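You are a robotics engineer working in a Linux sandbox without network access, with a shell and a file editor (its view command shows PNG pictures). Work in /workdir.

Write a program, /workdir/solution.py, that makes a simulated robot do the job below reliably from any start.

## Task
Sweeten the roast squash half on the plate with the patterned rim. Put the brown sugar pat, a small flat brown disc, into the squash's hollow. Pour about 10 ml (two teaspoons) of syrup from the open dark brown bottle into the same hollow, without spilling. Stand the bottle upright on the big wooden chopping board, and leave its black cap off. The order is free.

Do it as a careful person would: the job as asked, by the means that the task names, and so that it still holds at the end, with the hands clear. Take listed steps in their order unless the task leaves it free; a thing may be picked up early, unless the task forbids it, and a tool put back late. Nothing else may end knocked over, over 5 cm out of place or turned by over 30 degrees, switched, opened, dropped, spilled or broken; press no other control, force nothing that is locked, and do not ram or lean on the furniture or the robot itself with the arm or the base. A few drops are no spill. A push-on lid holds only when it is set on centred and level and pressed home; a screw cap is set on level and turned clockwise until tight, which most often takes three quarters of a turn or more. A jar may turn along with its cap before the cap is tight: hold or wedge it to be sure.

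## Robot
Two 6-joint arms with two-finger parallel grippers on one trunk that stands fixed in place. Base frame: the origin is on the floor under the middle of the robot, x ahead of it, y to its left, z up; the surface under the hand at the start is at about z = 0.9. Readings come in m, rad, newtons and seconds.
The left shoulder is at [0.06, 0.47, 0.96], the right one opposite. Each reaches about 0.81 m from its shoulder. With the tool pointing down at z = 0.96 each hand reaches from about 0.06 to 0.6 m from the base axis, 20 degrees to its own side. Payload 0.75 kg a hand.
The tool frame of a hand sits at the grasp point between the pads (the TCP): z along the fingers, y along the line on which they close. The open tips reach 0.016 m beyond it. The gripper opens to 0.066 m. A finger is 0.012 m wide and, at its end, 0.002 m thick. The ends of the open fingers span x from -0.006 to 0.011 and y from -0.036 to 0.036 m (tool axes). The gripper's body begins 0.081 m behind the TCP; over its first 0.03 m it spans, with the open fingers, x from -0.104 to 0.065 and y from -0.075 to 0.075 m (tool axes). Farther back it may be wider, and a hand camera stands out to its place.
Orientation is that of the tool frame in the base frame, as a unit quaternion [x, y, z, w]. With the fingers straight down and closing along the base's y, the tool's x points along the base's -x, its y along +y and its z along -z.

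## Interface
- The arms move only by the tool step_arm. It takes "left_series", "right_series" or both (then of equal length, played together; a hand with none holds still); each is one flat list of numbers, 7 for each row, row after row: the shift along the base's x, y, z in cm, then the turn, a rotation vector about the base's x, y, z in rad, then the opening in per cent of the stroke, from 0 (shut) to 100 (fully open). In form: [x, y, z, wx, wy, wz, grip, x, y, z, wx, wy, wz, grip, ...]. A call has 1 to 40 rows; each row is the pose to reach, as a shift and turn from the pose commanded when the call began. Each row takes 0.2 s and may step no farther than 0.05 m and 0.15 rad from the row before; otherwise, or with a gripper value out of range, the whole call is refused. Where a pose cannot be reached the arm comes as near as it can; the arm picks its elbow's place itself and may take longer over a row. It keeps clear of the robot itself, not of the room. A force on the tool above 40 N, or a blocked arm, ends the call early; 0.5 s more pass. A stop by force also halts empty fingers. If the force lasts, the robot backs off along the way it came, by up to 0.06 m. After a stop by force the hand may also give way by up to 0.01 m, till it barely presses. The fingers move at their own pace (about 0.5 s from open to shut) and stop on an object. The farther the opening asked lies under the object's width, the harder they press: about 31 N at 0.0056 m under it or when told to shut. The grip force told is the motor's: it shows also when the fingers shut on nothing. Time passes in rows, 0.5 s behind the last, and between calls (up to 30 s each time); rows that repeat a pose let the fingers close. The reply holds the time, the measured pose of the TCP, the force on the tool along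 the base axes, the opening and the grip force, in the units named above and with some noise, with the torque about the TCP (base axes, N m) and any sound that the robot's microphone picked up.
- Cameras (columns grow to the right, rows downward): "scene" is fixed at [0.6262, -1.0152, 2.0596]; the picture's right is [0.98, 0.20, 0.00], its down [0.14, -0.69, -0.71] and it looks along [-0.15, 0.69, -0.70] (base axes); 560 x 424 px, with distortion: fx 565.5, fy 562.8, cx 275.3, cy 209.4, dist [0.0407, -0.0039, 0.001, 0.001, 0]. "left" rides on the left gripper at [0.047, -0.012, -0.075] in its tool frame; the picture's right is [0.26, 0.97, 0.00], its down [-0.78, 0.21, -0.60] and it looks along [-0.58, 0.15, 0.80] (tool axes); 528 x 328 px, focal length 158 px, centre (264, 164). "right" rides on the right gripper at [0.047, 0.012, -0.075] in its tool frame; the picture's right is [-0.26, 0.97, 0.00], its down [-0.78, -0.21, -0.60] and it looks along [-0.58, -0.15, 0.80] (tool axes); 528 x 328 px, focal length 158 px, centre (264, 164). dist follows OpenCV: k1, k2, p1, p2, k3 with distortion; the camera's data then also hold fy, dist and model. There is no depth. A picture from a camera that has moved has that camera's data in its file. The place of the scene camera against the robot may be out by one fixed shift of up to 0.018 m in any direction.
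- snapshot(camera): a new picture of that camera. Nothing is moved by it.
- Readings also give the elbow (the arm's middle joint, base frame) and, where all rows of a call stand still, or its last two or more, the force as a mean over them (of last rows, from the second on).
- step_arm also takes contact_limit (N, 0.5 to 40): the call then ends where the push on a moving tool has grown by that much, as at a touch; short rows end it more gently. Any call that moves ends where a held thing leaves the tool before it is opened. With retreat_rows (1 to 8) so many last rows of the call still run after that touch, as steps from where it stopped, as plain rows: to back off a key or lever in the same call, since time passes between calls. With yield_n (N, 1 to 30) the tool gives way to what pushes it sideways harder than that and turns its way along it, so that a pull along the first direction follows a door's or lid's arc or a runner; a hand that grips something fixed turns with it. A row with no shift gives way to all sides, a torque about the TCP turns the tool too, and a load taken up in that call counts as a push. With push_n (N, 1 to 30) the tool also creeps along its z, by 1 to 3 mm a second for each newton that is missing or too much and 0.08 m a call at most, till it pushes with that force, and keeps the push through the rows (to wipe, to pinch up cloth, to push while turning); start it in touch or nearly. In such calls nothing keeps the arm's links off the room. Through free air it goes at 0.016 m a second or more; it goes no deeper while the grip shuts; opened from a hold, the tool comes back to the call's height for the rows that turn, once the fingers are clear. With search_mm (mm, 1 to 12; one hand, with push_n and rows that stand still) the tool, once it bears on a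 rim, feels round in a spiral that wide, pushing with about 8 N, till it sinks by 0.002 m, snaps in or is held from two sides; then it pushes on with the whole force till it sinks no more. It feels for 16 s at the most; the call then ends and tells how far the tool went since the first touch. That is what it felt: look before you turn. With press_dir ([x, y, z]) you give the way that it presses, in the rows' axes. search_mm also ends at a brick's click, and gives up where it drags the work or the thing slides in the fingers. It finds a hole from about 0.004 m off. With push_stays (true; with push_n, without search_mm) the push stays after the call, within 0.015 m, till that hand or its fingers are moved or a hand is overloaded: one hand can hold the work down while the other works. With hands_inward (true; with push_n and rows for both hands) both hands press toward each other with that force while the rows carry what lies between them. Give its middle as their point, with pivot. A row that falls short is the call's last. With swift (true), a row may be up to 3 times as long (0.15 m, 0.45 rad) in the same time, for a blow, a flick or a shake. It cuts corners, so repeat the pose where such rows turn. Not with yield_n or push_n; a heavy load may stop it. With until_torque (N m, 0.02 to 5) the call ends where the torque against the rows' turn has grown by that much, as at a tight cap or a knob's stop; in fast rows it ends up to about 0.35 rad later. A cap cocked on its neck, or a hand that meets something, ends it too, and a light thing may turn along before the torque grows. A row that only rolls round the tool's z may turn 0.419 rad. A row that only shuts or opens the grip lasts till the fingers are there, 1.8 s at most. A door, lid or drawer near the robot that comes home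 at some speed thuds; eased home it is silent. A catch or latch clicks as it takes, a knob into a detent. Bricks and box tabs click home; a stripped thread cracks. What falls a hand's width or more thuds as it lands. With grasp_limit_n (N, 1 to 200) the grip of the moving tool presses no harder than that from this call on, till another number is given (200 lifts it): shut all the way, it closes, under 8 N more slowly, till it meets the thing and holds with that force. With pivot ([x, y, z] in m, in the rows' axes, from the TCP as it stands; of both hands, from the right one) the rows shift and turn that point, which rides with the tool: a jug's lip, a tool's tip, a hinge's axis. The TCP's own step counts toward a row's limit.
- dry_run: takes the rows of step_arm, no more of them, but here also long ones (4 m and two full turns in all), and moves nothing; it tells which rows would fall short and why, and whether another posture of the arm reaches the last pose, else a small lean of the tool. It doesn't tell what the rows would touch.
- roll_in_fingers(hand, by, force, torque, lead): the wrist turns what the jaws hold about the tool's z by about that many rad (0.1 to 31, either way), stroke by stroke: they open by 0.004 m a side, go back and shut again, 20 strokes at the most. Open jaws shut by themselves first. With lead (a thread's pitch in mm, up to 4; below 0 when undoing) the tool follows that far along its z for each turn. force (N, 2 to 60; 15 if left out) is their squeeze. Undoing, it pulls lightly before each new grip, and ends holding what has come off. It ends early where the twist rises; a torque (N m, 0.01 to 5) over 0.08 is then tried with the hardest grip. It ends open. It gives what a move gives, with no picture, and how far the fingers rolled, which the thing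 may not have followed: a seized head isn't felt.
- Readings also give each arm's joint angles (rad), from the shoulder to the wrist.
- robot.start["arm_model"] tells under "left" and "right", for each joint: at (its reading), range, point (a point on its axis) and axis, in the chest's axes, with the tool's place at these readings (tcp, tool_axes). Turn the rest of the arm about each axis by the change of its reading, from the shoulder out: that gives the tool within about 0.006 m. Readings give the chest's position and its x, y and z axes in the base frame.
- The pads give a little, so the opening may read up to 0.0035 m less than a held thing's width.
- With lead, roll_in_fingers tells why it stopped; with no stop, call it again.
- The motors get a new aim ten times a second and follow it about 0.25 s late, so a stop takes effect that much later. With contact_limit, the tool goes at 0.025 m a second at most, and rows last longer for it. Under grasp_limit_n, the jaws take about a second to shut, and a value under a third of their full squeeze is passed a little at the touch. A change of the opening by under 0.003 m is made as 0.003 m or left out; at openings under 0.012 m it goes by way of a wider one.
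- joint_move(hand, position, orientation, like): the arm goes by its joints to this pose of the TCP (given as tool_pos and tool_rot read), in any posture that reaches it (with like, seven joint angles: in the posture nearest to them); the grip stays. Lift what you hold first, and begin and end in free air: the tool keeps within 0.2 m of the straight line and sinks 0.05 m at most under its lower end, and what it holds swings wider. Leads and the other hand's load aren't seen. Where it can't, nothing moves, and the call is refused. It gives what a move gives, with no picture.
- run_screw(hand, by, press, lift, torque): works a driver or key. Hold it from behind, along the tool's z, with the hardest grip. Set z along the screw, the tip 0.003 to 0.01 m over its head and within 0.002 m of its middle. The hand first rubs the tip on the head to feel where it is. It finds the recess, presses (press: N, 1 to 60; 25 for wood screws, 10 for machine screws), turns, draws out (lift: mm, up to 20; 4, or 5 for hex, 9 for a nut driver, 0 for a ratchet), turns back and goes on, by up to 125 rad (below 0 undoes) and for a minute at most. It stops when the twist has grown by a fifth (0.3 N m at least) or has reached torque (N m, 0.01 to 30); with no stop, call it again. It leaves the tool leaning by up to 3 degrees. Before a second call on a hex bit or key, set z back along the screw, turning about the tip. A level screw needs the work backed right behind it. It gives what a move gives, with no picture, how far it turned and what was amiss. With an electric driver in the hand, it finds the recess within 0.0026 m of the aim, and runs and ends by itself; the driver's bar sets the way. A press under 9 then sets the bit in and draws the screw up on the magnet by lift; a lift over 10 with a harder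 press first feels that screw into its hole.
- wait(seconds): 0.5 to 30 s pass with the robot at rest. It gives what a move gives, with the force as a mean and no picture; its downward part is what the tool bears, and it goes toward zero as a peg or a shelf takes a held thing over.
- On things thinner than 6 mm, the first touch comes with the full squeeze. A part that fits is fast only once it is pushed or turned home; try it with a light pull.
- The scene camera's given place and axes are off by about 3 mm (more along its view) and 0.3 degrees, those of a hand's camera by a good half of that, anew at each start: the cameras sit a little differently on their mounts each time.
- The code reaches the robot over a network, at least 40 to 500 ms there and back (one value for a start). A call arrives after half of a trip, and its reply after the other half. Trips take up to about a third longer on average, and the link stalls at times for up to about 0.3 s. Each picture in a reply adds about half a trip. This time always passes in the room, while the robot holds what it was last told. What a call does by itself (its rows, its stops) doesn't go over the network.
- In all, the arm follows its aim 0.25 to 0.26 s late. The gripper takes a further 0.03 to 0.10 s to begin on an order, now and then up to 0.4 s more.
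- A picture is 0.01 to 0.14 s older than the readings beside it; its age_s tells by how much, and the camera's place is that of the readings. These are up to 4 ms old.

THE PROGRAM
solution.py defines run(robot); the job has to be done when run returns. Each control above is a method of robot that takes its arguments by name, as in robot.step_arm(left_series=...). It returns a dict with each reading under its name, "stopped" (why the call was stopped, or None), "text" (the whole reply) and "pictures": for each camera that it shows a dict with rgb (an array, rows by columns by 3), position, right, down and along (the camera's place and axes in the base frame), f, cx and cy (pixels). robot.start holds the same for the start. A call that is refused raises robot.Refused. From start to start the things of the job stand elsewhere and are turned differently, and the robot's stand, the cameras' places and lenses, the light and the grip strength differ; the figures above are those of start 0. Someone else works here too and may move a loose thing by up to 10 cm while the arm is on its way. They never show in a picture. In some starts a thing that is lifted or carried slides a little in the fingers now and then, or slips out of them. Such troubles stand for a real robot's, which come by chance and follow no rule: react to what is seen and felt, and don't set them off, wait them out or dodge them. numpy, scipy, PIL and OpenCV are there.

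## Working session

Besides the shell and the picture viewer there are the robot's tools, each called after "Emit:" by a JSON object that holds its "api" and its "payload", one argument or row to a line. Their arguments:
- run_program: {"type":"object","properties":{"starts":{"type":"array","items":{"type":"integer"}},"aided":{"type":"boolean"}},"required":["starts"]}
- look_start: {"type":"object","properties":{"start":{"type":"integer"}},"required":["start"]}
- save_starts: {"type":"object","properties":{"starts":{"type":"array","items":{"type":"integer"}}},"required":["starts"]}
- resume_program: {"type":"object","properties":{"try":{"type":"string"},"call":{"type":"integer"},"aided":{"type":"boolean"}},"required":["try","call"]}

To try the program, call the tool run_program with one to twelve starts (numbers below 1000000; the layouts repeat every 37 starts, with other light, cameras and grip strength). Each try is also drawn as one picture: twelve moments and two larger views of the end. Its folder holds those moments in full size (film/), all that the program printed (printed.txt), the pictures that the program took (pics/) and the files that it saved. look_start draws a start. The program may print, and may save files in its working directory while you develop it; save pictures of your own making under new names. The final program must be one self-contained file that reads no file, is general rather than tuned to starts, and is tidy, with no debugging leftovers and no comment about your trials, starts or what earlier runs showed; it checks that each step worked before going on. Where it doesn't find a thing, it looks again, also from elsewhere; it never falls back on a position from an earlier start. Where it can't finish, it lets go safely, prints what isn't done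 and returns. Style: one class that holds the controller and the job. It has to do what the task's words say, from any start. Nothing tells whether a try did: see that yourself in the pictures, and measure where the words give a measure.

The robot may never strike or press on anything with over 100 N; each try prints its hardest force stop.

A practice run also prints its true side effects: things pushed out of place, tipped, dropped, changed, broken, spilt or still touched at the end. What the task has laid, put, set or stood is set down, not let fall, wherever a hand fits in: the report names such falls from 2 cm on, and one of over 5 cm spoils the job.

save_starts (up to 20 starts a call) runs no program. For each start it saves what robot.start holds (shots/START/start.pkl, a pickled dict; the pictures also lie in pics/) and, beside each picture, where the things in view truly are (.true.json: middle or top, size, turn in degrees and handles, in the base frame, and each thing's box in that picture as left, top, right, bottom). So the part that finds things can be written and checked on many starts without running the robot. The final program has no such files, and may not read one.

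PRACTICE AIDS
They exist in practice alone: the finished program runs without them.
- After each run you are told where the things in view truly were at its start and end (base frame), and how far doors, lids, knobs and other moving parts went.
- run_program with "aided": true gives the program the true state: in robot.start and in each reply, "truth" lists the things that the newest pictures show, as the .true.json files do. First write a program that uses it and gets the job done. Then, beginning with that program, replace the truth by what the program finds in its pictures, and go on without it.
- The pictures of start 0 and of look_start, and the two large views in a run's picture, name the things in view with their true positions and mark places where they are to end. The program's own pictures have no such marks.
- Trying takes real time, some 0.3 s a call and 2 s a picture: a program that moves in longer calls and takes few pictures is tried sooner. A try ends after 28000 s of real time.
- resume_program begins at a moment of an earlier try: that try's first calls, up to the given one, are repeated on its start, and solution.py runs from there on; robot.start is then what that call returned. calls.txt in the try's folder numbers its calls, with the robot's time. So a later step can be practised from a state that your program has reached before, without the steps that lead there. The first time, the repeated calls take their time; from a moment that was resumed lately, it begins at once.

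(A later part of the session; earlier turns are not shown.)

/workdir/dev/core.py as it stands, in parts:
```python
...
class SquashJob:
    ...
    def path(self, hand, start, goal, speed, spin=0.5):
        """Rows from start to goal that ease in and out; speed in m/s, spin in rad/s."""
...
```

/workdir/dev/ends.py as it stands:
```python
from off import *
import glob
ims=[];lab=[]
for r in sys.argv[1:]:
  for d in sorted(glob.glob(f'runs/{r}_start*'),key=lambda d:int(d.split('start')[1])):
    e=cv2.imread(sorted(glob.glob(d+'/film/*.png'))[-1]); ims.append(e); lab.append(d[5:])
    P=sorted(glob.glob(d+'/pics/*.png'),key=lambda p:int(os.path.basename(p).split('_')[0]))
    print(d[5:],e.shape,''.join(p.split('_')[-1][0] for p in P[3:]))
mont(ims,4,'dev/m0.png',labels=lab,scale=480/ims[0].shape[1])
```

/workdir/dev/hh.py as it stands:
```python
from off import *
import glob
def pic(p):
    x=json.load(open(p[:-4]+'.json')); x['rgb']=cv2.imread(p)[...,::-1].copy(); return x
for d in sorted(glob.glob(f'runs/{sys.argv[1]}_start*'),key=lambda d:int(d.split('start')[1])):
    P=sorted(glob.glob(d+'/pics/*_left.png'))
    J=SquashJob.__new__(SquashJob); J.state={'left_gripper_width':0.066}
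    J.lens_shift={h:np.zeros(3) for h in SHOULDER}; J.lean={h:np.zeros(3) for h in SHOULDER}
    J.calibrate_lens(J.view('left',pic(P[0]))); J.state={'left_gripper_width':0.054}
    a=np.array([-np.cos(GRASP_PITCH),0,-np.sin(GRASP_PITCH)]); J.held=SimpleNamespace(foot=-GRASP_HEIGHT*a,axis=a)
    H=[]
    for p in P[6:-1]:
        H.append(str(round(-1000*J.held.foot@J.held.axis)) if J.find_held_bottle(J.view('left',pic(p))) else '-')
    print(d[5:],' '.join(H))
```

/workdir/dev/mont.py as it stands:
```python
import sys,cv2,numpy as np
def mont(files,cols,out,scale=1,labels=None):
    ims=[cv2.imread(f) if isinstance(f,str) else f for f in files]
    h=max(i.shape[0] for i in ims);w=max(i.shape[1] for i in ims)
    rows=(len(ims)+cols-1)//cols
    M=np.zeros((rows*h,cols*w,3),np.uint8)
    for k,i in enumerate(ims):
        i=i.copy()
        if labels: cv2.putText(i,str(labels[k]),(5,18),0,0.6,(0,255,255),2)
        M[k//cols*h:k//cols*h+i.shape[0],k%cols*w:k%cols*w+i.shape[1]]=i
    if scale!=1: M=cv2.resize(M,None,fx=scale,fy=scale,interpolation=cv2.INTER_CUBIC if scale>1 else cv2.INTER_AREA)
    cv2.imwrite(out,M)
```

```bash
cd /workdir; python3 dev/ends.py 069; cp dev/m0.png dev/m1.png; python3 dev/ev.py 069; python3 dev/hh.py 069
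```

```text
069_start740000 (400, 640, 3) ssrrrrrrrrlslllllllrllrlrlrlrlrlrlrlrlrlrlrlrlrlrlrlrlrlrslll
069_start740039 (400, 640, 3) ssrrrrrrrrlsllllllrllrlrlrlrlrlrlrlrlrlrlrlrlrlrlrlrlrlrlrslll
069_start740078 (400, 640, 3) ssrrrrrrrrrrlslllllllrllrlrlrlrlrlrlrlrlrlrlrlrlrlrlrlrlrlrslll
069_start740117 (400, 640, 3) ssrrrrrrrrlsllllllrllrlrlrlrlrlrlrlrlrlrlrlrlrlrlrlrlrlrslll
069_start740156 (400, 640, 3) srsrrrrrrrrrrrlslllllllllrllrlrlrlrlrlrlrlrlrlrlrlrlrlrlrlrlrlrslll
069_start740195 (400, 640, 3) ssrrrrrrrrrrrlsllllllllllllllslllllllrllrlrlrlrlrlrlrlrlrlrlrlrlrlrlrlrlrlrlrslll
069_start740234 (400, 640, 3) ssrrrrrrrrrrrlsllllllrllrlrlrlrlrlrlrlrlrlrlrlrlrlrlrlrlrslll
069_start740273 (400, 640, 3) ssrrrrsrrrrrrrrlsllllllrllrlrlrlrlrlrlrlrlrlrlrlrlrlrlrlrlrlrlrlrslll
069_start740312 (400, 640, 3) ssrrrrrrrrrlsllllllrllrlrlrlrlrlrlrlrlrlrlrlrlrlrlrlrlrlrslll
069_start740351 (400, 640, 3) ssrrrrrrrrlsllllllrllrlrlrlrlrlrlrlrlrlrlrlrlrlrlrlrlrlrlrslll
069_start740390 (400, 640, 3) ssrrrrrrrrrrlsllllllrllrlrlrlrlrlrlrlrlrlrlrlrlrlrlrlrlrlrlrslll
069_start740429 (400, 640, 3) ssrrrrrrrrrlsllllllrllrlrlrlrlrlrlrlrlrlrlrlrlrlrlrlrlrlrslll
069_start740000 '' True dry 4.0 ml: 1.1 3.1 5.3 7.1 9.2 9.5
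069_start740039 '' True dry 3.8 ml: 2.0 3.7 5.7 8.2 9.3 9.5
069_start740078 '' True dry 4.0 ml: 2.2 3.8 6.2 8.7 8.7
069_start740117 '' True dry 3.8 ml: 1.7 3.4 5.4 7.6 9.6 9.5
069_start740156 '' True dry 3.8 ml: 1.3 2.3 4.7 6.7 8.5 10.4 10.4
069_start740195 '' True dry 3.7 ml: 1.8 3.2 5.7 7.4 10.0 10.0
  no plate in the scene picture; hand camera at [ 0.3064 -0.3042  1.269 ] finds [ 0.40140245 -0.04857217  0.89508596]
069_start740234 '' True dry 3.6 ml: 0.8 2.6 4.5 7.0 9.3 9.4
069_start740273 '' True dry 3.7 ml: 0.8 2.5 4.2 6.3 8.8 10.1 10.0
069_start740312 '' True dry 3.5 ml: 0.5 2.0 4.1 6.0 8.8 9.8 10.0
069_start740351 '' True dry 3.8 ml: 1.7 3.0 5.4 7.4 9.7 9.9
069_start740390 '' True dry 4.0 ml: 0.8 2.5 5.1 6.8 9.2 9.3
069_start740429 '' True dry 3.5 ml: 2.3 3.9 6.6 8.6 9.9 9.9
069_start740000 63 61 62 65 65 65 68 69 69 69 69 69 69 69 69 69 69 69 69 69 69 69 70 71
069_start740039 63 63 63 63 63 63 63 63 63 63 63 63 63 63 63 63 63 63 63 63 63 63 63 62
069_start740078 62 61 60 60 60 60 60 60 60 60 60 60 60 60 60 60 60 60 60 60 60 60 60 60
069_start740117 62 62 62 62 62 62 62 62 62 64 64 64 64 64 64 64 64 64 64 64 64 67 66
069_start740156 - - 61 63 63 69 69 69 69 69 69 69 69 69 69 69 69 69 69 69 69 69 69 69 71 71
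069_start740195 63 93 94 - - - 63 60 115 - - - - - 61 62 62 65 65 65 65 65 65 65 65 65 65 65 65 65 65 65 65 65 65 65 65 65 67
069_start740234 62 62 62 62 62 62 62 62 62 62 62 62 62 62 62 62 62 62 62 62 62 62
069_start740273 62 62 62 62 62 62 62 62 62 62 62 62 62 62 62 62 62 62 62 62 62 62 62 62 62
069_start740312 62 63 63 63 63 63 63 63 63 63 63 63 63 63 63 63 63 63 63 63 63 63 63
069_start740351 63 63 63 63 63 63 63 63 63 63 63 63 63 63 63 63 63 63 63 63 63 63 64 64
069_start740390 62 62 62 62 62 62 62 62 62 62 62 62 62 62 62 62 62 62 62 62 62 62 62 62
069_start740429 61 62 62 62 62 62 62 62 62 62 62 62 62 62 62 62 62 62 62 62 62 62 62
```

View /workdir/dev/m0.png

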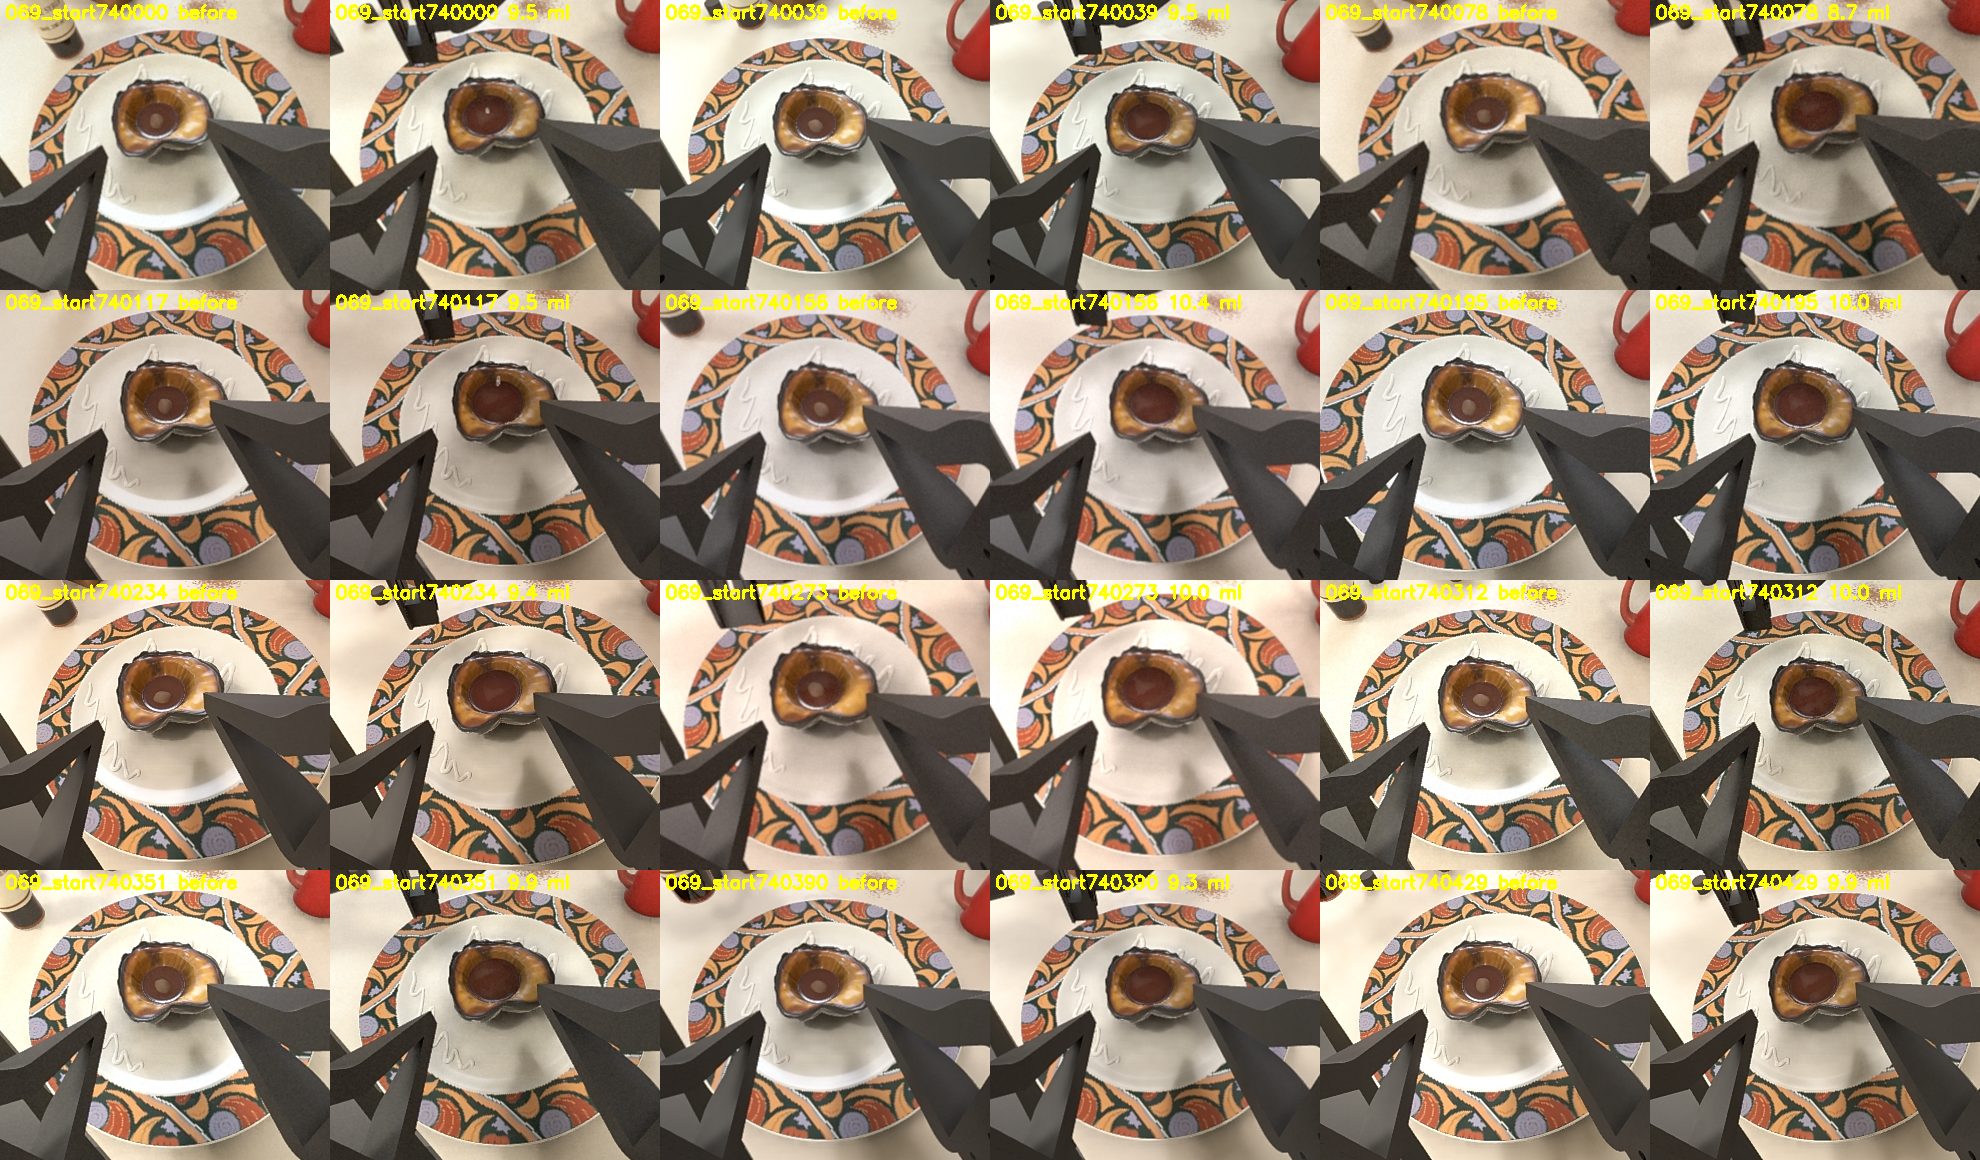

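```bash
cd /workdir; cat > dev/sq.py <<'E'
from off import *
import glob
d='runs/'+sys.argv[1]; a,b=int(sys.argv[2]),int(sys.argv[3])
P=sorted(glob.glob(d+'/pics/*.png'),key=lambda p:int(os.path.basename(p).split('_')[0]))[3:][a:b]
ims=[]
for p in P:
    x=json.load(open(p[:-4]+'.json')); print(os.path.basename(p),np.round(x['position'],3))
    ims.append(cv2.resize(cv2.imread(p),(528,328)))
mont(ims,int(sys.argv[4]) if len(sys.argv)>4 else 4,'dev/m0.png',labels=[os.path.basename(p) for p in P],scale=0.7)
E
python3 dev/sq.py 069_start740195 17 32 5; cp dev/m0.png dev/m2.png;  python3 dev/sq.py 069_start740273 0 15 5
```

```text
068_left.png [0.321 0.259 0.955]
072_left.png [0.342 0.244 0.956]
075_left.png [0.358 0.234 0.954]
080_left.png [0.358 0.234 1.001]
083_left.png [0.358 0.233 1.014]
105_left.png [0.244 0.318 1.094]
110_left.png [0.295 0.288 0.974]
113_left.png [0.321 0.258 0.956]
115_left.png [0.342 0.243 0.955]
119_left.png [0.357 0.232 0.952]
123_left.png [0.358 0.231 1.005]
140_left.png [0.262 0.458 1.216]
141_scene.png [ 0.754 -1.084  1.876]
143_left.png [0.235 0.333 1.223]
145_left.png [0.251 0.32  1.097]
004_scene.png [ 1.014 -0.66   2.25 ]
005_scene.png [ 1.014 -0.66   2.25 ]
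008_right.png [ 0.319 -0.111  1.176]
012_right.png [ 0.368 -0.328  1.098]
014_right.png [ 0.379 -0.331  1.053]
016_right.png [ 0.382 -0.33   1.02 ]
026_scene.png [ 1.014 -0.66   2.25 ]
028_right.png [ 0.306 -0.303  1.269]
032_right.png [ 0.372 -0.338  1.1  ]
034_right.png [ 0.377 -0.333  1.048]
036_right.png [ 0.383 -0.326  1.018]
045_right.png [ 0.386 -0.323  1.004]
052_right.png [ 0.365 -0.053  1.067]
060_right.png [0.415 0.024 1.076]
073_right.png [ 0.342 -0.074  1.071]
```

View /workdir/dev/m2.png

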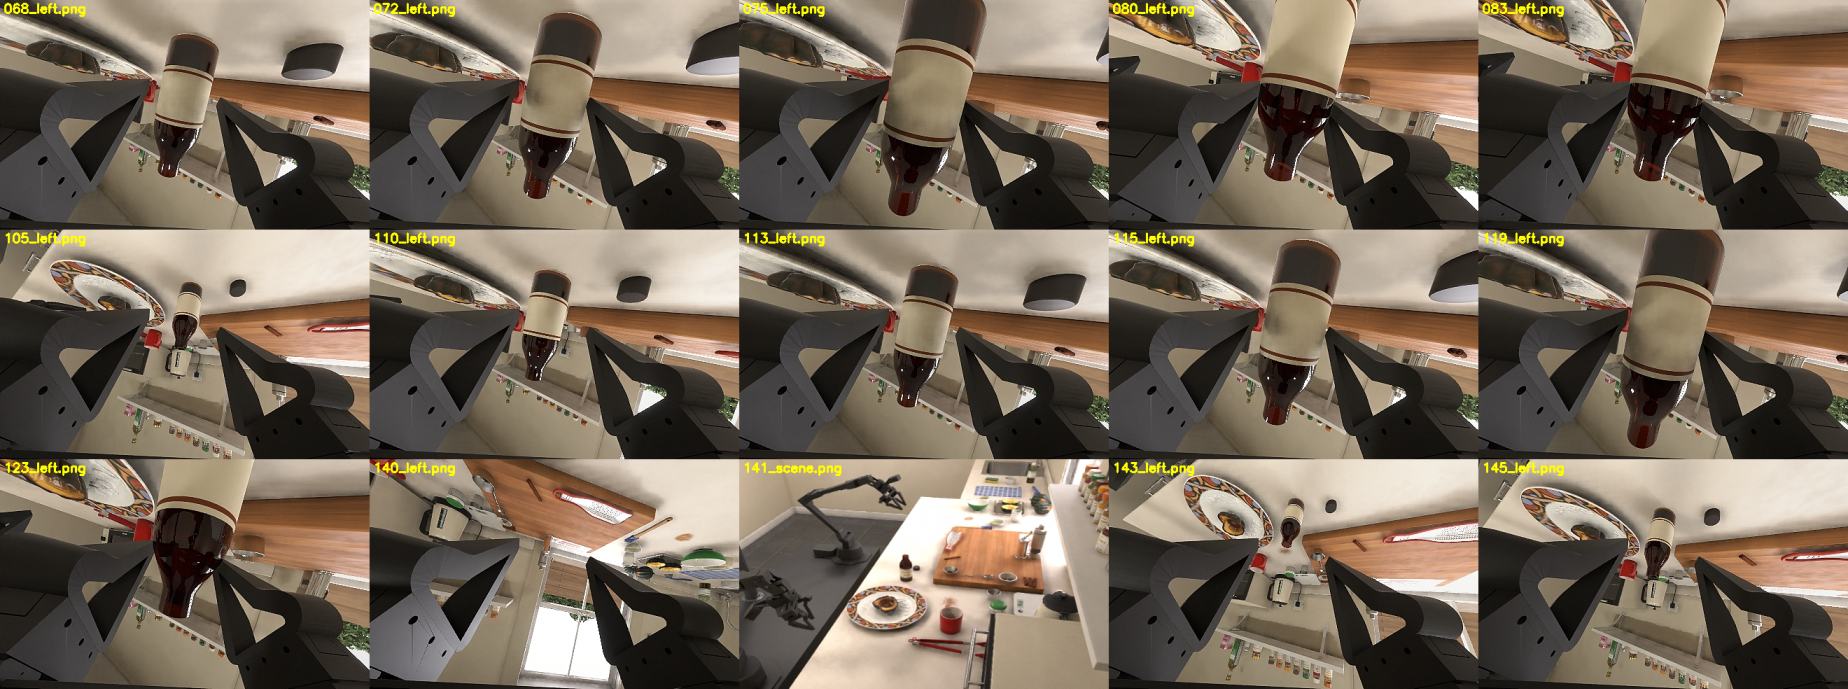

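View /workdir/dev/m0.png

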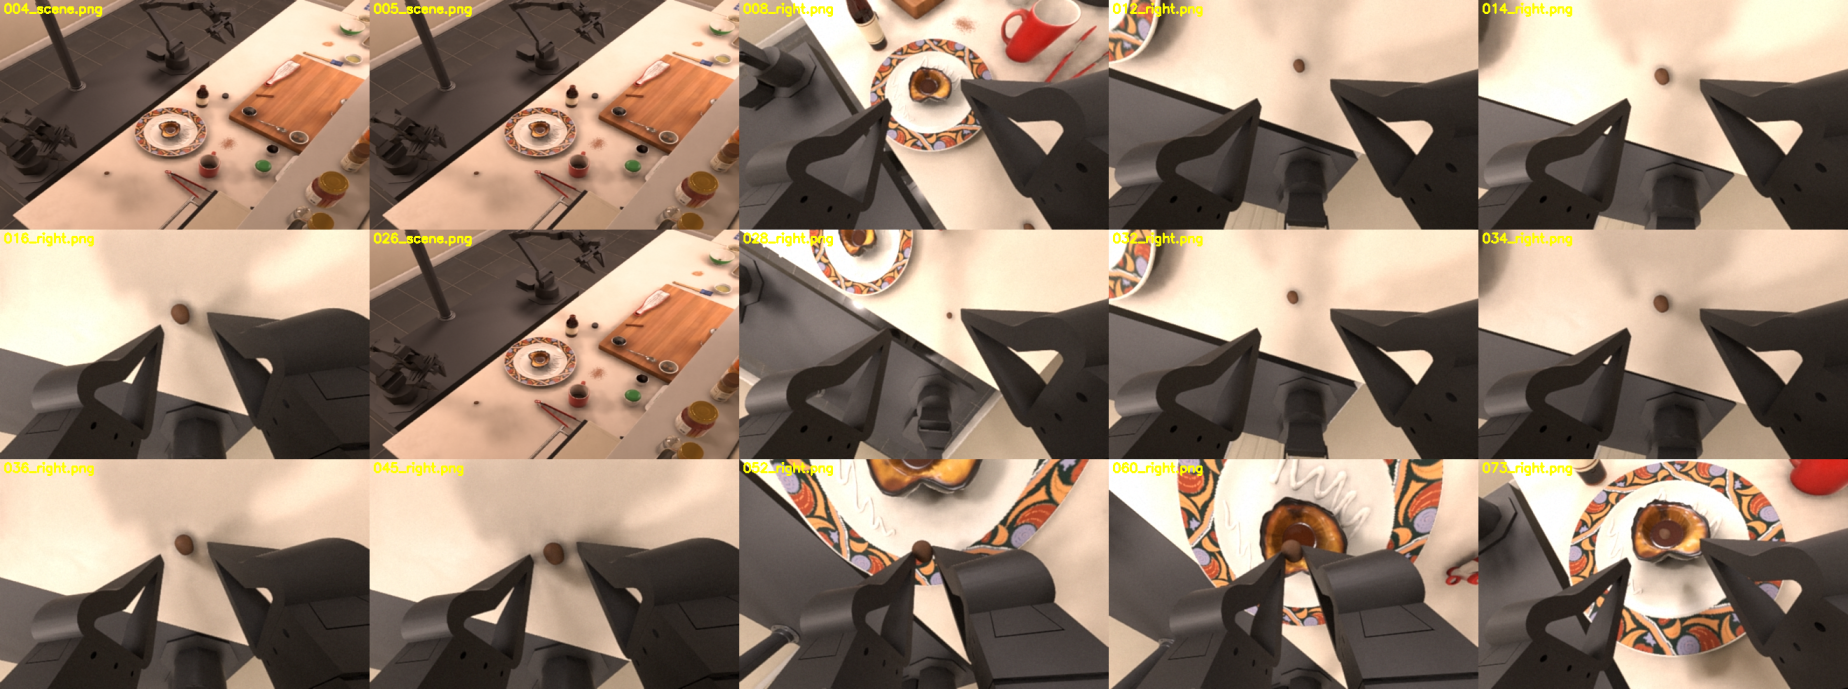

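Emit:
{"api": "run_program", "payload": {
  "starts": [555024,555062,555100,555138,555176,555214,555252,555290,555328,555366,555404,555442]
}}

```text
start 555024: the program ran to its end; ended at 267 s after 166 calls; force stops 0; side effects: none; picture: runs/070_start555024/film.png
truly, at the start (base frame, m): brown sugar pat middle [0.506, -0.373, 0.905], turned 122.0 degrees; squash top [0.41, -0.1, 0.919], turned -90.0 degrees; maple syrup bottle middle [0.372, 0.245, 0.975], turned 121.0 degrees; roast squash half middle [0.406, -0.107, 0.927], turned -90.0 degrees; butcher block board middle [0.809, 0.376, 0.919], turned 3.0 degrees; patterned plate middle [0.41, -0.1, 0.913], turned -90.0 degrees; syrup bottle cap middle [0.45, 0.25, 0.909], turned -90.0 degrees; mug middle [0.66, -0.16, 0.947], turned 110.0 degrees
truly, at the end (base frame, m): squash top [0.41, -0.1, 0.919], turned -90.0 degrees; maple syrup bottle middle [0.639, 0.361, 1.013], turned 148.0 degrees; roast squash half middle [0.406, -0.107, 0.927], turned -90.0 degrees; butcher block board middle [0.809, 0.376, 0.919], turned 3.0 degrees; syrup bottle cap middle [0.45, 0.25, 0.909], turned -90.0 degrees; patterned plate middle [0.41, -0.1, 0.913], turned -90.0 degrees; sign card middle [0.658, 0.545, 0.938], turned 2.0 degrees
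truly, parts that move: top baking cabinet drawer slides from 0 (shut) to 475 (open) mm: 0 at the start, 0 to 0 on the way, 0 at the end; toaster oven door turns from 0 (shut) to 88 (open) degrees: -0 at the start, -0 to -0 on the way, -0 at the end; second baking cabinet drawer slides from 0 (shut) to 475 (open) mm: 0 at the start, 0 to 0 on the way, 0 at the end; kettle switch turns from 0 (shut) to 14 (open) degrees: 0 at the start, 0 to 0 on the way, 0 at the end; third baking cabinet drawer slides from 0 (shut) to 475 (open) mm: 0 at the start, 0 to 0 on the way, 0 at the end; dial turns from 0 (shut) to 355 (open) degrees: 0 at the start, 0 to 0 on the way, 0 at the end; kitchen scale tare button slides from 0 (shut) to 2 (open) mm: -0 at the start, -0 to -0 on the way, -0 at the end; mill crank turns from 0 (shut) to 360 (open) degrees: 0 at the start, 0 to 0 on the way, 0 at the end

start 555062: the program ran to its end; ended at 215 s after 156 calls; force stops 0; side effects: none; picture: runs/070_start555062/film.png
truly, at the start (base frame, m): brown sugar pat middle [0.478, -0.264, 0.905], turned 139.0 degrees; squash top [0.41, -0.05, 0.919], turned -90.0 degrees; maple syrup bottle middle [0.372, 0.261, 0.975], turned -71.0 degrees; roast squash half middle [0.406, -0.057, 0.927], turned -90.0 degrees; butcher block board middle [0.774, 0.483, 0.919], turned -90.0 degrees; patterned plate middle [0.41, -0.05, 0.913], turned -90.0 degrees; syrup bottle cap middle [0.45, 0.3, 0.909], turned -90.0 degrees; steel vanilla cup middle [0.615, 0.232, 0.953], turned -90.0 degrees; cinnamon stick middle [0.603, 0.387, 0.942], turned -148.0 degrees; mug middle [0.66, -0.11, 0.947], turned 110.0 degrees
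truly, at the end (base frame, m): squash top [0.41, -0.05, 0.919], turned -90.0 degrees; maple syrup bottle middle [0.708, 0.5, 1.013], turned -28.0 degrees; roast squash half middle [0.406, -0.057, 0.927], turned -90.0 degrees; butcher block board middle [0.774, 0.483, 0.919], turned -90.0 degrees; syrup bottle cap middle [0.45, 0.3, 0.909], turned -90.0 degrees; spice grater middle [0.576, 0.575, 0.947], turned -93.0 degrees; cinnamon stick middle [0.603, 0.387, 0.942], turned -148.0 degrees; patterned plate middle [0.41, -0.05, 0.913], turned -90.0 degrees; steel vanilla cup middle [0.615, 0.232, 0.953], turned -90.0 degrees
truly, parts that move: top baking cabinet drawer slides from 0 (shut) to 475 (open) mm: 0 at the start, 0 to 0 on the way, 0 at the end; toaster oven door turns from 0 (shut) to 88 (open) degrees: -0 at the start, -0 to -0 on the way, -0 at the end; dial turns from 0 (shut) to 355 (open) degrees: 0 at the start, 0 to 0 on the way, 0 at the end; kitchen scale tare button slides from 0 (shut) to 2 (open) mm: -0 at the start, -0 to -0 on the way, -0 at the end; mill crank turns from 0 (shut) to 360 (open) degrees: 0 at the start, 0 to 0 on the way, 0 at the end; pepper mill plunger slides from 0 (shut) to 16 (open) mm: -0 at the start, -0 to -0 on the way, -0 at the end

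start 555100: the program ran to its end; ended at 235 s after 156 calls; force stops 0; side effects: none; picture: runs/070_start555100/film.png
truly, at the start (base frame, m): brown sugar pat middle [0.331, -0.236, 0.905], turned 82.0 degrees; squash top [0.41, -0.05, 0.919], turned -90.0 degrees; maple syrup bottle middle [0.358, 0.178, 0.975], turned 86.0 degrees; roast squash half middle [0.406, -0.057, 0.927], turned -90.0 degrees; butcher block board middle [0.787, 0.485, 0.919], turned -90.0 degrees; syrup bottle cap middle [0.45, 0.3, 0.909], turned -90.0 degrees; patterned plate middle [0.41, -0.05, 0.913], turned -90.0 degrees; steel vanilla cup middle [0.627, 0.235, 0.953], turned -90.0 degrees; cinnamon stick middle [0.615, 0.389, 0.942], turned -148.0 degrees; top baking cabinet drawer middle [0.477, -0.42, 0.779], slid to 0.0 (shut 0.0, open 0.475)
truly, at the end (base frame, m): squash top [0.41, -0.05, 0.919], turned -90.0 degrees; maple syrup bottle middle [0.732, 0.481, 1.013], turned 131.0 degrees; roast squash half middle [0.406, -0.057, 0.927], turned -90.0 degrees; butcher block board middle [0.787, 0.485, 0.919], turned -90.0 degrees; syrup bottle cap middle [0.45, 0.3, 0.909], turned -90.0 degrees; spice grater middle [0.59, 0.578, 0.947], turned -93.0 degrees; cinnamon stick middle [0.615, 0.389, 0.942], turned -148.0 degrees; patterned plate middle [0.41, -0.05, 0.913], turned -90.0 degrees; steel vanilla cup middle [0.627, 0.235, 0.953], turned -90.0 degrees
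truly, parts that move: top baking cabinet drawer slides from 0 (shut) to 475 (open) mm: 0 at the start, 0 to 0 on the way, 0 at the end; dial turns from 0 (shut) to 355 (open) degrees: 0 at the start, 0 to 0 on the way, 0 at the end; kitchen scale tare button slides from 0 (shut) to 2 (open) mm: -0 at the start, -0 to -0 on the way, -0 at the end; mill crank turns from 0 (shut) to 360 (open) degrees: 0 at the start, 0 to 0 on the way, 0 at the end; pepper mill plunger slides from 0 (shut) to 16 (open) mm: -0 at the start, -0 to -0 on the way, -0 at the end

start 555138: the program ran to its end; ended at 259 s after 161 calls; force stops 0; side effects: none; picture: runs/070_start555138/film.png
truly, at the start (base frame, m): brown sugar pat middle [0.436, -0.328, 0.905], turned 176.0 degrees; squash top [0.41, -0.15, 0.919], turned -90.0 degrees; maple syrup bottle middle [0.346, 0.163, 0.975], turned 130.0 degrees; roast squash half middle [0.406, -0.157, 0.927], turned -90.0 degrees; butcher block board middle [0.774, 0.383, 0.919], turned -90.0 degrees; patterned plate middle [0.41, -0.15, 0.913], turned -90.0 degrees; syrup bottle cap middle [0.45, 0.2, 0.909], turned -90.0 degrees; steel vanilla cup middle [0.615, 0.132, 0.953], turned -90.0 degrees; cinnamon stick middle [0.603, 0.287, 0.942], turned -148.0 degrees
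truly, at the end (base frame, m): squash top [0.408, -0.15, 0.919], turned -88.0 degrees; maple syrup bottle middle [0.719, 0.45, 1.013], turned 175.0 degrees; roast squash half middle [0.405, -0.157, 0.927], turned -88.0 degrees; butcher block board middle [0.774, 0.383, 0.919], turned -90.0 degrees; spice grater middle [0.577, 0.475, 0.947], turned -93.0 degrees; patterned plate middle [0.41, -0.149, 0.913], turned -90.0 degrees; cinnamon stick middle [0.603, 0.287, 0.942], turned -148.0 degrees; syrup bottle cap middle [0.45, 0.2, 0.909], turned -90.0 degrees; tongs middle [0.686, -0.321, 0.915], turned 0.0 degrees
truly, parts that move: top baking cabinet drawer slides from 0 (shut) to 475 (open) mm: 0 at the start, 0 to 0 on the way, 0 at the end; second baking cabinet drawer slides from 0 (shut) to 475 (open) mm: 0 at the start, 0 to 0 on the way, 0 at the end; toaster oven door turns from 0 (shut) to 88 (open) degrees: -0 at the start, -0 to -0 on the way, -0 at the end; dial turns from 0 (shut) to 355 (open) degrees: 0 at the start, 0 to 0 on the way, 0 at the end; mill crank turns from 0 (shut) to 360 (open) degrees: 0 at the start, 0 to 0 on the way, 0 at the end; mill hatch turns from 0 (shut) to 40 (open) degrees: 0 at the start, 0 to 0 on the way, 0 at the end

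start 555176: the program ran to its end; ended at 215 s after 152 calls; force stops 0; side effects: none; picture: runs/070_start555176/film.png
truly, at the start (base frame, m): brown sugar pat middle [0.376, -0.362, 0.905], turned -85.0 degrees; squash top [0.41, -0.1, 0.919], turned -90.0 degrees; maple syrup bottle middle [0.366, 0.099, 0.975], turned -1.0 degrees; roast squash half middle [0.406, -0.107, 0.927], turned -90.0 degrees; butcher block board middle [0.774, 0.433, 0.919], turned -90.0 degrees; patterned plate middle [0.41, -0.1, 0.913], turned -90.0 degrees; syrup bottle cap middle [0.45, 0.25, 0.909], turned -90.0 degrees; steel vanilla cup middle [0.615, 0.182, 0.953], turned -90.0 degrees; mug middle [0.66, -0.16, 0.947], turned 110.0 degrees; tongs middle [0.686, -0.271, 0.915], turned 0.0 degrees
truly, at the end (base frame, m): squash top [0.41, -0.1, 0.919], turned -90.0 degrees; maple syrup bottle middle [0.713, 0.48, 1.013], turned 51.0 degrees; roast squash half middle [0.406, -0.107, 0.927], turned -90.0 degrees; butcher block board middle [0.774, 0.433, 0.919], turned -90.0 degrees; spice grater middle [0.577, 0.525, 0.947], turned -93.0 degrees; syrup bottle cap middle [0.45, 0.25, 0.909], turned -90.0 degrees; cinnamon stick middle [0.603, 0.337, 0.942], turned -148.0 degrees; patterned plate middle [0.41, -0.1, 0.913], turned -90.0 degrees
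truly, parts that move: top baking cabinet drawer slides from 0 (shut) to 475 (open) mm: 0 at the start, 0 to 0 on the way, 0 at the end; second baking cabinet drawer slides from 0 (shut) to 475 (open) mm: 0 at the start, 0 to 0 on the way, 0 at the end; dial turns from 0 (shut) to 355 (open) degrees: 0 at the start, 0 to 0 on the way, 0 at the end; kitchen scale tare button slides from 0 (shut) to 2 (open) mm: -0 at the start, -0 to -0 on the way, -0 at the end; mill crank turns from 0 (shut) to 360 (open) degrees: 0 at the start, 0 to 0 on the way, 0 at the end; mill hatch turns from 0 (shut) to 40 (open) degrees: 0 at the start, 0 to 0 on the way, 0 at the end; pepper mill plunger slides from 0 (shut) to 16 (open) mm: -0 at the start, -0 to -0 on the way, -0 at the end

start 555214: the program ran to its end; ended at 227 s after 158 calls; force stops 0; side effects: none; picture: runs/070_start555214/film.png
truly, at the start (base frame, m): brown sugar pat middle [0.329, -0.236, 0.905], turned -145.0 degrees; squash top [0.41, 0.0, 0.919], turned -90.0 degrees; maple syrup bottle middle [0.387, 0.308, 0.975], turned -177.0 degrees; roast squash half middle [0.406, -0.007, 0.927], turned -90.0 degrees; butcher block board middle [0.774, 0.533, 0.919], turned -90.0 degrees; syrup bottle cap middle [0.45, 0.35, 0.909], turned -90.0 degrees; steel vanilla cup middle [0.615, 0.282, 0.953], turned -90.0 degrees; patterned plate middle [0.41, 0.0, 0.913], turned -90.0 degrees; cinnamon stick middle [0.603, 0.437, 0.942], turned -148.0 degrees; top baking cabinet drawer middle [0.477, -0.37, 0.779], slid to 0.0 (shut 0.0, open 0.475)
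truly, at the end (base frame, m): squash top [0.41, 0.0, 0.919], turned -90.0 degrees; maple syrup bottle middle [0.712, 0.523, 1.013], turned -145.0 degrees; roast squash half middle [0.406, -0.007, 0.927], turned -90.0 degrees; butcher block board middle [0.774, 0.533, 0.919], turned -90.0 degrees; syrup bottle cap middle [0.45, 0.35, 0.909], turned -90.0 degrees; cinnamon stick middle [0.603, 0.437, 0.942], turned -148.0 degrees; spice grater middle [0.576, 0.625, 0.947], turned -93.0 degrees; steel vanilla cup middle [0.615, 0.282, 0.953], turned -90.0 degrees
truly, parts that move: top baking cabinet drawer slides from 0 (shut) to 475 (open) mm: 0 at the start, 0 to 0 on the way, 0 at the end; dial turns from 0 (shut) to 355 (open) degrees: 0 at the start, 0 to 0 on the way, 0 at the end; kitchen scale tare button slides from 0 (shut) to 2 (open) mm: -0 at the start, -0 to -0 on the way, -0 at the end; mill crank turns from 0 (shut) to 360 (open) degrees: 0 at the start, 0 to 0 on the way, 0 at the end; pepper mill plunger slides from 0 (shut) to 16 (open) mm: -0 at the start, -0 to -0 on the way, -0 at the end

start 555252: the program ran to its end; ended at 204 s after 166 calls; force stops 0; side effects: none; picture: runs/070_start555252/film.png
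truly, at the start (base frame, m): brown sugar pat middle [0.484, -0.244, 0.905], turned -9.0 degrees; squash top [0.41, -0.05, 0.919], turned -90.0 degrees; maple syrup bottle middle [0.327, 0.192, 0.975], turned -98.0 degrees; roast squash half middle [0.406, -0.057, 0.927], turned -90.0 degrees; butcher block board middle [0.774, 0.483, 0.919], turned -90.0 degrees; patterned plate middle [0.41, -0.05, 0.913], turned -90.0 degrees; syrup bottle cap middle [0.45, 0.3, 0.909], turned -90.0 degrees; steel vanilla cup middle [0.615, 0.232, 0.953], turned -90.0 degrees; mug middle [0.66, -0.11, 0.947], turned 110.0 degrees
truly, at the end (base frame, m): squash top [0.408, -0.05, 0.919], turned -89.0 degrees; maple syrup bottle middle [0.717, 0.493, 1.013], turned -45.0 degrees; roast squash half middle [0.404, -0.058, 0.927], turned -89.0 degrees; butcher block board middle [0.774, 0.483, 0.919], turned -90.0 degrees; syrup bottle cap middle [0.45, 0.3, 0.909], turned -90.0 degrees; spice grater middle [0.577, 0.575, 0.947], turned -93.0 degrees; cinnamon stick middle [0.603, 0.387, 0.942], turned -148.0 degrees; steel vanilla cup middle [0.615, 0.232, 0.953], turned -90.0 degrees; patterned plate middle [0.41, -0.05, 0.913], turned -90.0 degrees
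truly, parts that move: top baking cabinet drawer slides from 0 (shut) to 475 (open) mm: 0 at the start, 0 to 0 on the way, 0 at the end; toaster oven door turns from 0 (shut) to 88 (open) degrees: -0 at the start, -0 to -0 on the way, -0 at the end; second baking cabinet drawer slides from 0 (shut) to 475 (open) mm: 0 at the start, 0 to 0 on the way, 0 at the end; dial turns from 0 (shut) to 355 (open) degrees: 0 at the start, 0 to 0 on the way, 0 at the end; kettle switch turns from 0 (shut) to 14 (open) degrees: 0 at the start, 0 to 0 on the way, 0 at the end; kitchen scale tare button slides from 0 (shut) to 2 (open) mm: -0 at the start, -0 to -0 on the way, -0 at the end; mill crank turns from 0 (shut) to 360 (open) degrees: 0 at the start, 0 to 0 on the way, 0 at the end; pepper mill plunger slides from 0 (shut) to 16 (open) mm: -0 at the start, -0 to -0 on the way, -0 at the end

start 555290: the program ran to its end; ended at 223 s after 153 calls; force stops 0; side effects: none; picture: runs/070_start555290/film.png
truly, at the start (base frame, m): brown sugar pat middle [0.425, -0.244, 0.905], turned -58.0 degrees; squash top [0.41, -0.05, 0.919], turned -90.0 degrees; maple syrup bottle middle [0.365, 0.267, 0.975], turned 148.0 degrees; roast squash half middle [0.406, -0.057, 0.927], turned -90.0 degrees; butcher block board middle [0.774, 0.483, 0.919], turned -90.0 degrees; patterned plate middle [0.41, -0.05, 0.913], turned -90.0 degrees; syrup bottle cap middle [0.45, 0.3, 0.909], turned -90.0 degrees; top baking cabinet drawer middle [0.477, -0.42, 0.779], slid to 0.0 (shut 0.0, open 0.475); steel vanilla cup middle [0.615, 0.232, 0.953], turned -90.0 degrees
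truly, at the end (base frame, m): squash top [0.41, -0.05, 0.919], turned -90.0 degrees; maple syrup bottle middle [0.716, 0.485, 1.013], turned -177.0 degrees; roast squash half middle [0.406, -0.057, 0.927], turned -90.0 degrees; butcher block board middle [0.774, 0.483, 0.919], turned -90.0 degrees; syrup bottle cap middle [0.45, 0.3, 0.909], turned -90.0 degrees; spice grater middle [0.576, 0.575, 0.947], turned -93.0 degrees; cinnamon stick middle [0.603, 0.387, 0.942], turned -148.0 degrees; steel vanilla cup middle [0.615, 0.232, 0.953], turned -90.0 degrees; patterned plate middle [0.41, -0.05, 0.913], turned -90.0 degrees
truly, parts that move: top baking cabinet drawer slides from 0 (shut) to 475 (open) mm: 0 at the start, 0 to 0 on the way, 0 at the end; second baking cabinet drawer slides from 0 (shut) to 475 (open) mm: 0 at the start, 0 to 0 on the way, 0 at the end; toaster oven door turns from 0 (shut) to 88 (open) degrees: -0 at the start, -0 to -0 on the way, -0 at the end; dial turns from 0 (shut) to 355 (open) degrees: 0 at the start, 0 to 0 on the way, 0 at the end; kitchen scale tare button slides from 0 (shut) to 2 (open) mm: -0 at the start, -0 to -0 on the way, -0 at the end; mill crank turns from 0 (shut) to 360 (open) degrees: 0 at the start, 0 to 0 on the way, 0 at the end; pepper mill plunger slides from 0 (shut) to 16 (open) mm: -0 at the start, -0 to -0 on the way, -0 at the end

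start 555328: the program ran to its end; ended at 215 s after 157 calls; force stops 0; side effects: none; picture: runs/070_start555328/film.png
truly, at the start (base frame, m): brown sugar pat middle [0.359, -0.393, 0.905], turned -49.0 degrees; squash top [0.41, -0.05, 0.919], turned -90.0 degrees; maple syrup bottle middle [0.482, 0.162, 0.975], turned 114.0 degrees; roast squash half middle [0.406, -0.057, 0.927], turned -90.0 degrees; butcher block board middle [0.774, 0.483, 0.919], turned -90.0 degrees; patterned plate middle [0.41, -0.05, 0.913], turned -90.0 degrees; syrup bottle cap middle [0.45, 0.3, 0.909], turned -90.0 degrees; steel vanilla cup middle [0.615, 0.232, 0.953], turned -90.0 degrees; mug middle [0.66, -0.11, 0.947], turned 110.0 degrees
truly, at the end (base frame, m): squash top [0.409, -0.05, 0.919], turned -89.0 degrees; maple syrup bottle middle [0.712, 0.501, 1.013], turned 153.0 degrees; roast squash half middle [0.405, -0.058, 0.927], turned -89.0 degrees; butcher block board middle [0.774, 0.483, 0.919], turned -90.0 degrees; syrup bottle cap middle [0.45, 0.3, 0.909], turned -90.0 degrees; spice grater middle [0.576, 0.575, 0.947], turned -93.0 degrees; cinnamon stick middle [0.603, 0.387, 0.942], turned -148.0 degrees; steel vanilla cup middle [0.615, 0.232, 0.953], turned -90.0 degrees; patterned plate middle [0.41, -0.05, 0.913], turned -90.0 degrees
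truly, parts that move: top baking cabinet drawer slides from 0 (shut) to 475 (open) mm: 0 at the start, 0 to 0 on the way, 0 at the end; second baking cabinet drawer slides from 0 (shut) to 475 (open) mm: 0 at the start, 0 to 0 on the way, 0 at the end; third baking cabinet drawer slides from 0 (shut) to 475 (open) mm: 0 at the start, 0 to 0 on the way, 0 at the end; dial turns from 0 (shut) to 355 (open) degrees: 0 at the start, 0 to 0 on the way, 0 at the end; mill crank turns from 0 (shut) to 360 (open) degrees: 0 at the start, 0 to 0 on the way, 0 at the end; pepper mill plunger slides from 0 (shut) to 16 (open) mm: -0 at the start, -0 to -0 on the way, -0 at the end

start 555366: the program ran to its end; ended at 196 s after 166 calls; force stops 0; side effects: none; picture: runs/070_start555366/film.png
truly, at the start (base frame, m): brown sugar pat middle [0.448, -0.333, 0.905], turned -36.0 degrees; squash top [0.41, -0.15, 0.919], turned -90.0 degrees; maple syrup bottle middle [0.406, 0.065, 0.975], turned -103.0 degrees; roast squash half middle [0.406, -0.157, 0.927], turned -90.0 degrees; butcher block board middle [0.774, 0.383, 0.919], turned -90.0 degrees; patterned plate middle [0.41, -0.15, 0.913], turned -90.0 degrees; syrup bottle cap middle [0.45, 0.2, 0.909], turned -90.0 degrees; steel vanilla cup middle [0.615, 0.132, 0.953], turned -90.0 degrees; cinnamon stick middle [0.603, 0.287, 0.942], turned -148.0 degrees
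truly, at the end (base frame, m): squash top [0.41, -0.151, 0.919], turned -92.0 degrees; maple syrup bottle middle [0.709, 0.395, 1.013], turned -60.0 degrees; roast squash half middle [0.406, -0.158, 0.927], turned -92.0 degrees; butcher block board middle [0.774, 0.383, 0.919], turned -90.0 degrees; spice grater middle [0.577, 0.475, 0.947], turned -93.0 degrees; patterned plate middle [0.41, -0.15, 0.913], turned -90.0 degrees; cinnamon stick middle [0.603, 0.287, 0.942], turned -148.0 degrees; syrup bottle cap middle [0.45, 0.2, 0.909], turned -90.0 degrees
truly, parts that move: top baking cabinet drawer slides from 0 (shut) to 475 (open) mm: 0 at the start, 0 to 0 on the way, 0 at the end; toaster oven door turns from 0 (shut) to 88 (open) degrees: -0 at the start, -0 to -0 on the way, -0 at the end; dial turns from 0 (shut) to 355 (open) degrees: 0 at the start, 0 to 0 on the way, 0 at the end; kitchen scale tare button slides from 0 (shut) to 2 (open) mm: -0 at the start, -0 to -0 on the way, -0 at the end; mill crank turns from 0 (shut) to 360 (open) degrees: 0 at the start, 0 to 0 on the way, 0 at the end; pepper mill plunger slides from 0 (shut) to 16 (open) mm: -0 at the start, -0 to -0 on the way, -0 at the end

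start 555404: the program ran to its end; ended at 212 s after 183 calls; force stops 0; side effects: none; picture: runs/070_start555404/film.png
truly, at the start (base frame, m): brown sugar pat middle [0.428, -0.265, 0.905], turned 150.0 degrees; squash top [0.41, -0.05, 0.919], turned -90.0 degrees; maple syrup bottle middle [0.476, 0.209, 0.975], turned -148.0 degrees; roast squash half middle [0.406, -0.057, 0.927], turned -90.0 degrees; butcher block board middle [0.774, 0.483, 0.919], turned -90.0 degrees; patterned plate middle [0.41, -0.05, 0.913], turned -90.0 degrees; syrup bottle cap middle [0.45, 0.3, 0.909], turned -90.0 degrees; steel vanilla cup middle [0.615, 0.232, 0.953], turned -90.0 degrees; mug middle [0.66, -0.11, 0.947], turned 110.0 degrees
truly, at the end (base frame, m): squash top [0.41, -0.05, 0.919], turned -90.0 degrees; maple syrup bottle middle [0.714, 0.493, 1.013], turned -112.0 degrees; roast squash half middle [0.406, -0.057, 0.927], turned -90.0 degrees; butcher block board middle [0.774, 0.483, 0.919], turned -90.0 degrees; syrup bottle cap middle [0.45, 0.3, 0.909], turned -90.0 degrees; spice grater middle [0.576, 0.575, 0.947], turned -93.0 degrees; cinnamon stick middle [0.603, 0.387, 0.942], turned -148.0 degrees; top baking cabinet drawer middle [0.477, -0.42, 0.779], slid to 0.0 (shut 0.0, open 0.475); steel vanilla cup middle [0.615, 0.232, 0.953], turned -90.0 degrees; patterned plate middle [0.41, -0.05, 0.913], turned -90.0 degrees
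truly, parts that move: top baking cabinet drawer slides from 0 (shut) to 475 (open) mm: 0 at the start, 0 to 0 on the way, 0 at the end; second baking cabinet drawer slides from 0 (shut) to 475 (open) mm: 0 at the start, 0 to 0 on the way, 0 at the end; toaster oven door turns from 0 (shut) to 88 (open) degrees: -0 at the start, -0 to -0 on the way, -0 at the end; dial turns from 0 (shut) to 355 (open) degrees: 0 at the start, 0 to 0 on the way, 0 at the end; mill hatch turns from 0 (shut) to 40 (open) degrees: 0 at the start, 0 to 0 on the way, 0 at the end; mill crank turns from 0 (shut) to 360 (open) degrees: 0 at the start, 0 to 0 on the way, 0 at the end; pepper mill plunger slides from 0 (shut) to 16 (open) mm: -0 at the start, -0 to -0 on the way, -0 at the end

start 555442: the program ran to its end; ended at 222 s after 164 calls; force stops 0; side effects: none; picture: runs/070_start555442/film.png
truly, at the start (base frame, m): brown sugar pat middle [0.4, -0.368, 0.905], turned -47.0 degrees; squash top [0.41, -0.1, 0.919], turned -90.0 degrees; maple syrup bottle middle [0.352, 0.141, 0.975], turned -70.0 degrees; roast squash half middle [0.406, -0.107, 0.927], turned -90.0 degrees; butcher block board middle [0.811, 0.411, 0.919], turned 0.0 degrees; patterned plate middle [0.41, -0.1, 0.913], turned -90.0 degrees; syrup bottle cap middle [0.45, 0.25, 0.909], turned -90.0 degrees
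truly, at the end (base frame, m): squash top [0.41, -0.1, 0.919], turned -90.0 degrees; maple syrup bottle middle [0.677, 0.394, 1.013], turned -29.0 degrees; roast squash half middle [0.406, -0.107, 0.927], turned -90.0 degrees; butcher block board middle [0.811, 0.411, 0.919], turned 0.0 degrees; syrup bottle cap middle [0.45, 0.25, 0.909], turned -90.0 degrees; patterned plate middle [0.41, -0.1, 0.913], turned -90.0 degrees; top baking cabinet drawer middle [0.477, -0.47, 0.779], slid to 0.0 (shut 0.0, open 0.475); sign card middle [0.669, 0.587, 0.938], turned -1.0 degrees
truly, parts that move: top baking cabinet drawer slides from 0 (shut) to 475 (open) mm: 0 at the start, 0 to 0 on the way, 0 at the end; second baking cabinet drawer slides from 0 (shut) to 475 (open) mm: 0 at the start, 0 to 0 on the way, 0 at the end; toaster oven door turns from 0 (shut) to 88 (open) degrees: -0 at the start, -0 to -0 on the way, -0 at the end; third baking cabinet drawer slides from 0 (shut) to 475 (open) mm: 0 at the start, 0 to 0 on the way, 0 at the end; dial turns from 0 (shut) to 355 (open) degrees: 0 at the start, 0 to 0 on the way, 0 at the end; mill crank turns from 0 (shut) to 360 (open) degrees: 0 at the start, 0 to 0 on the way, 0 at the end; mill hatch turns from 0 (shut) to 40 (open) degrees: 0 at the start, 0 to 0 on the way, 0 at the end; pepper mill plunger slides from 0 (shut) to 16 (open) mm: -0 at the start, -0 to -0 on the way, -0 at the end
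```

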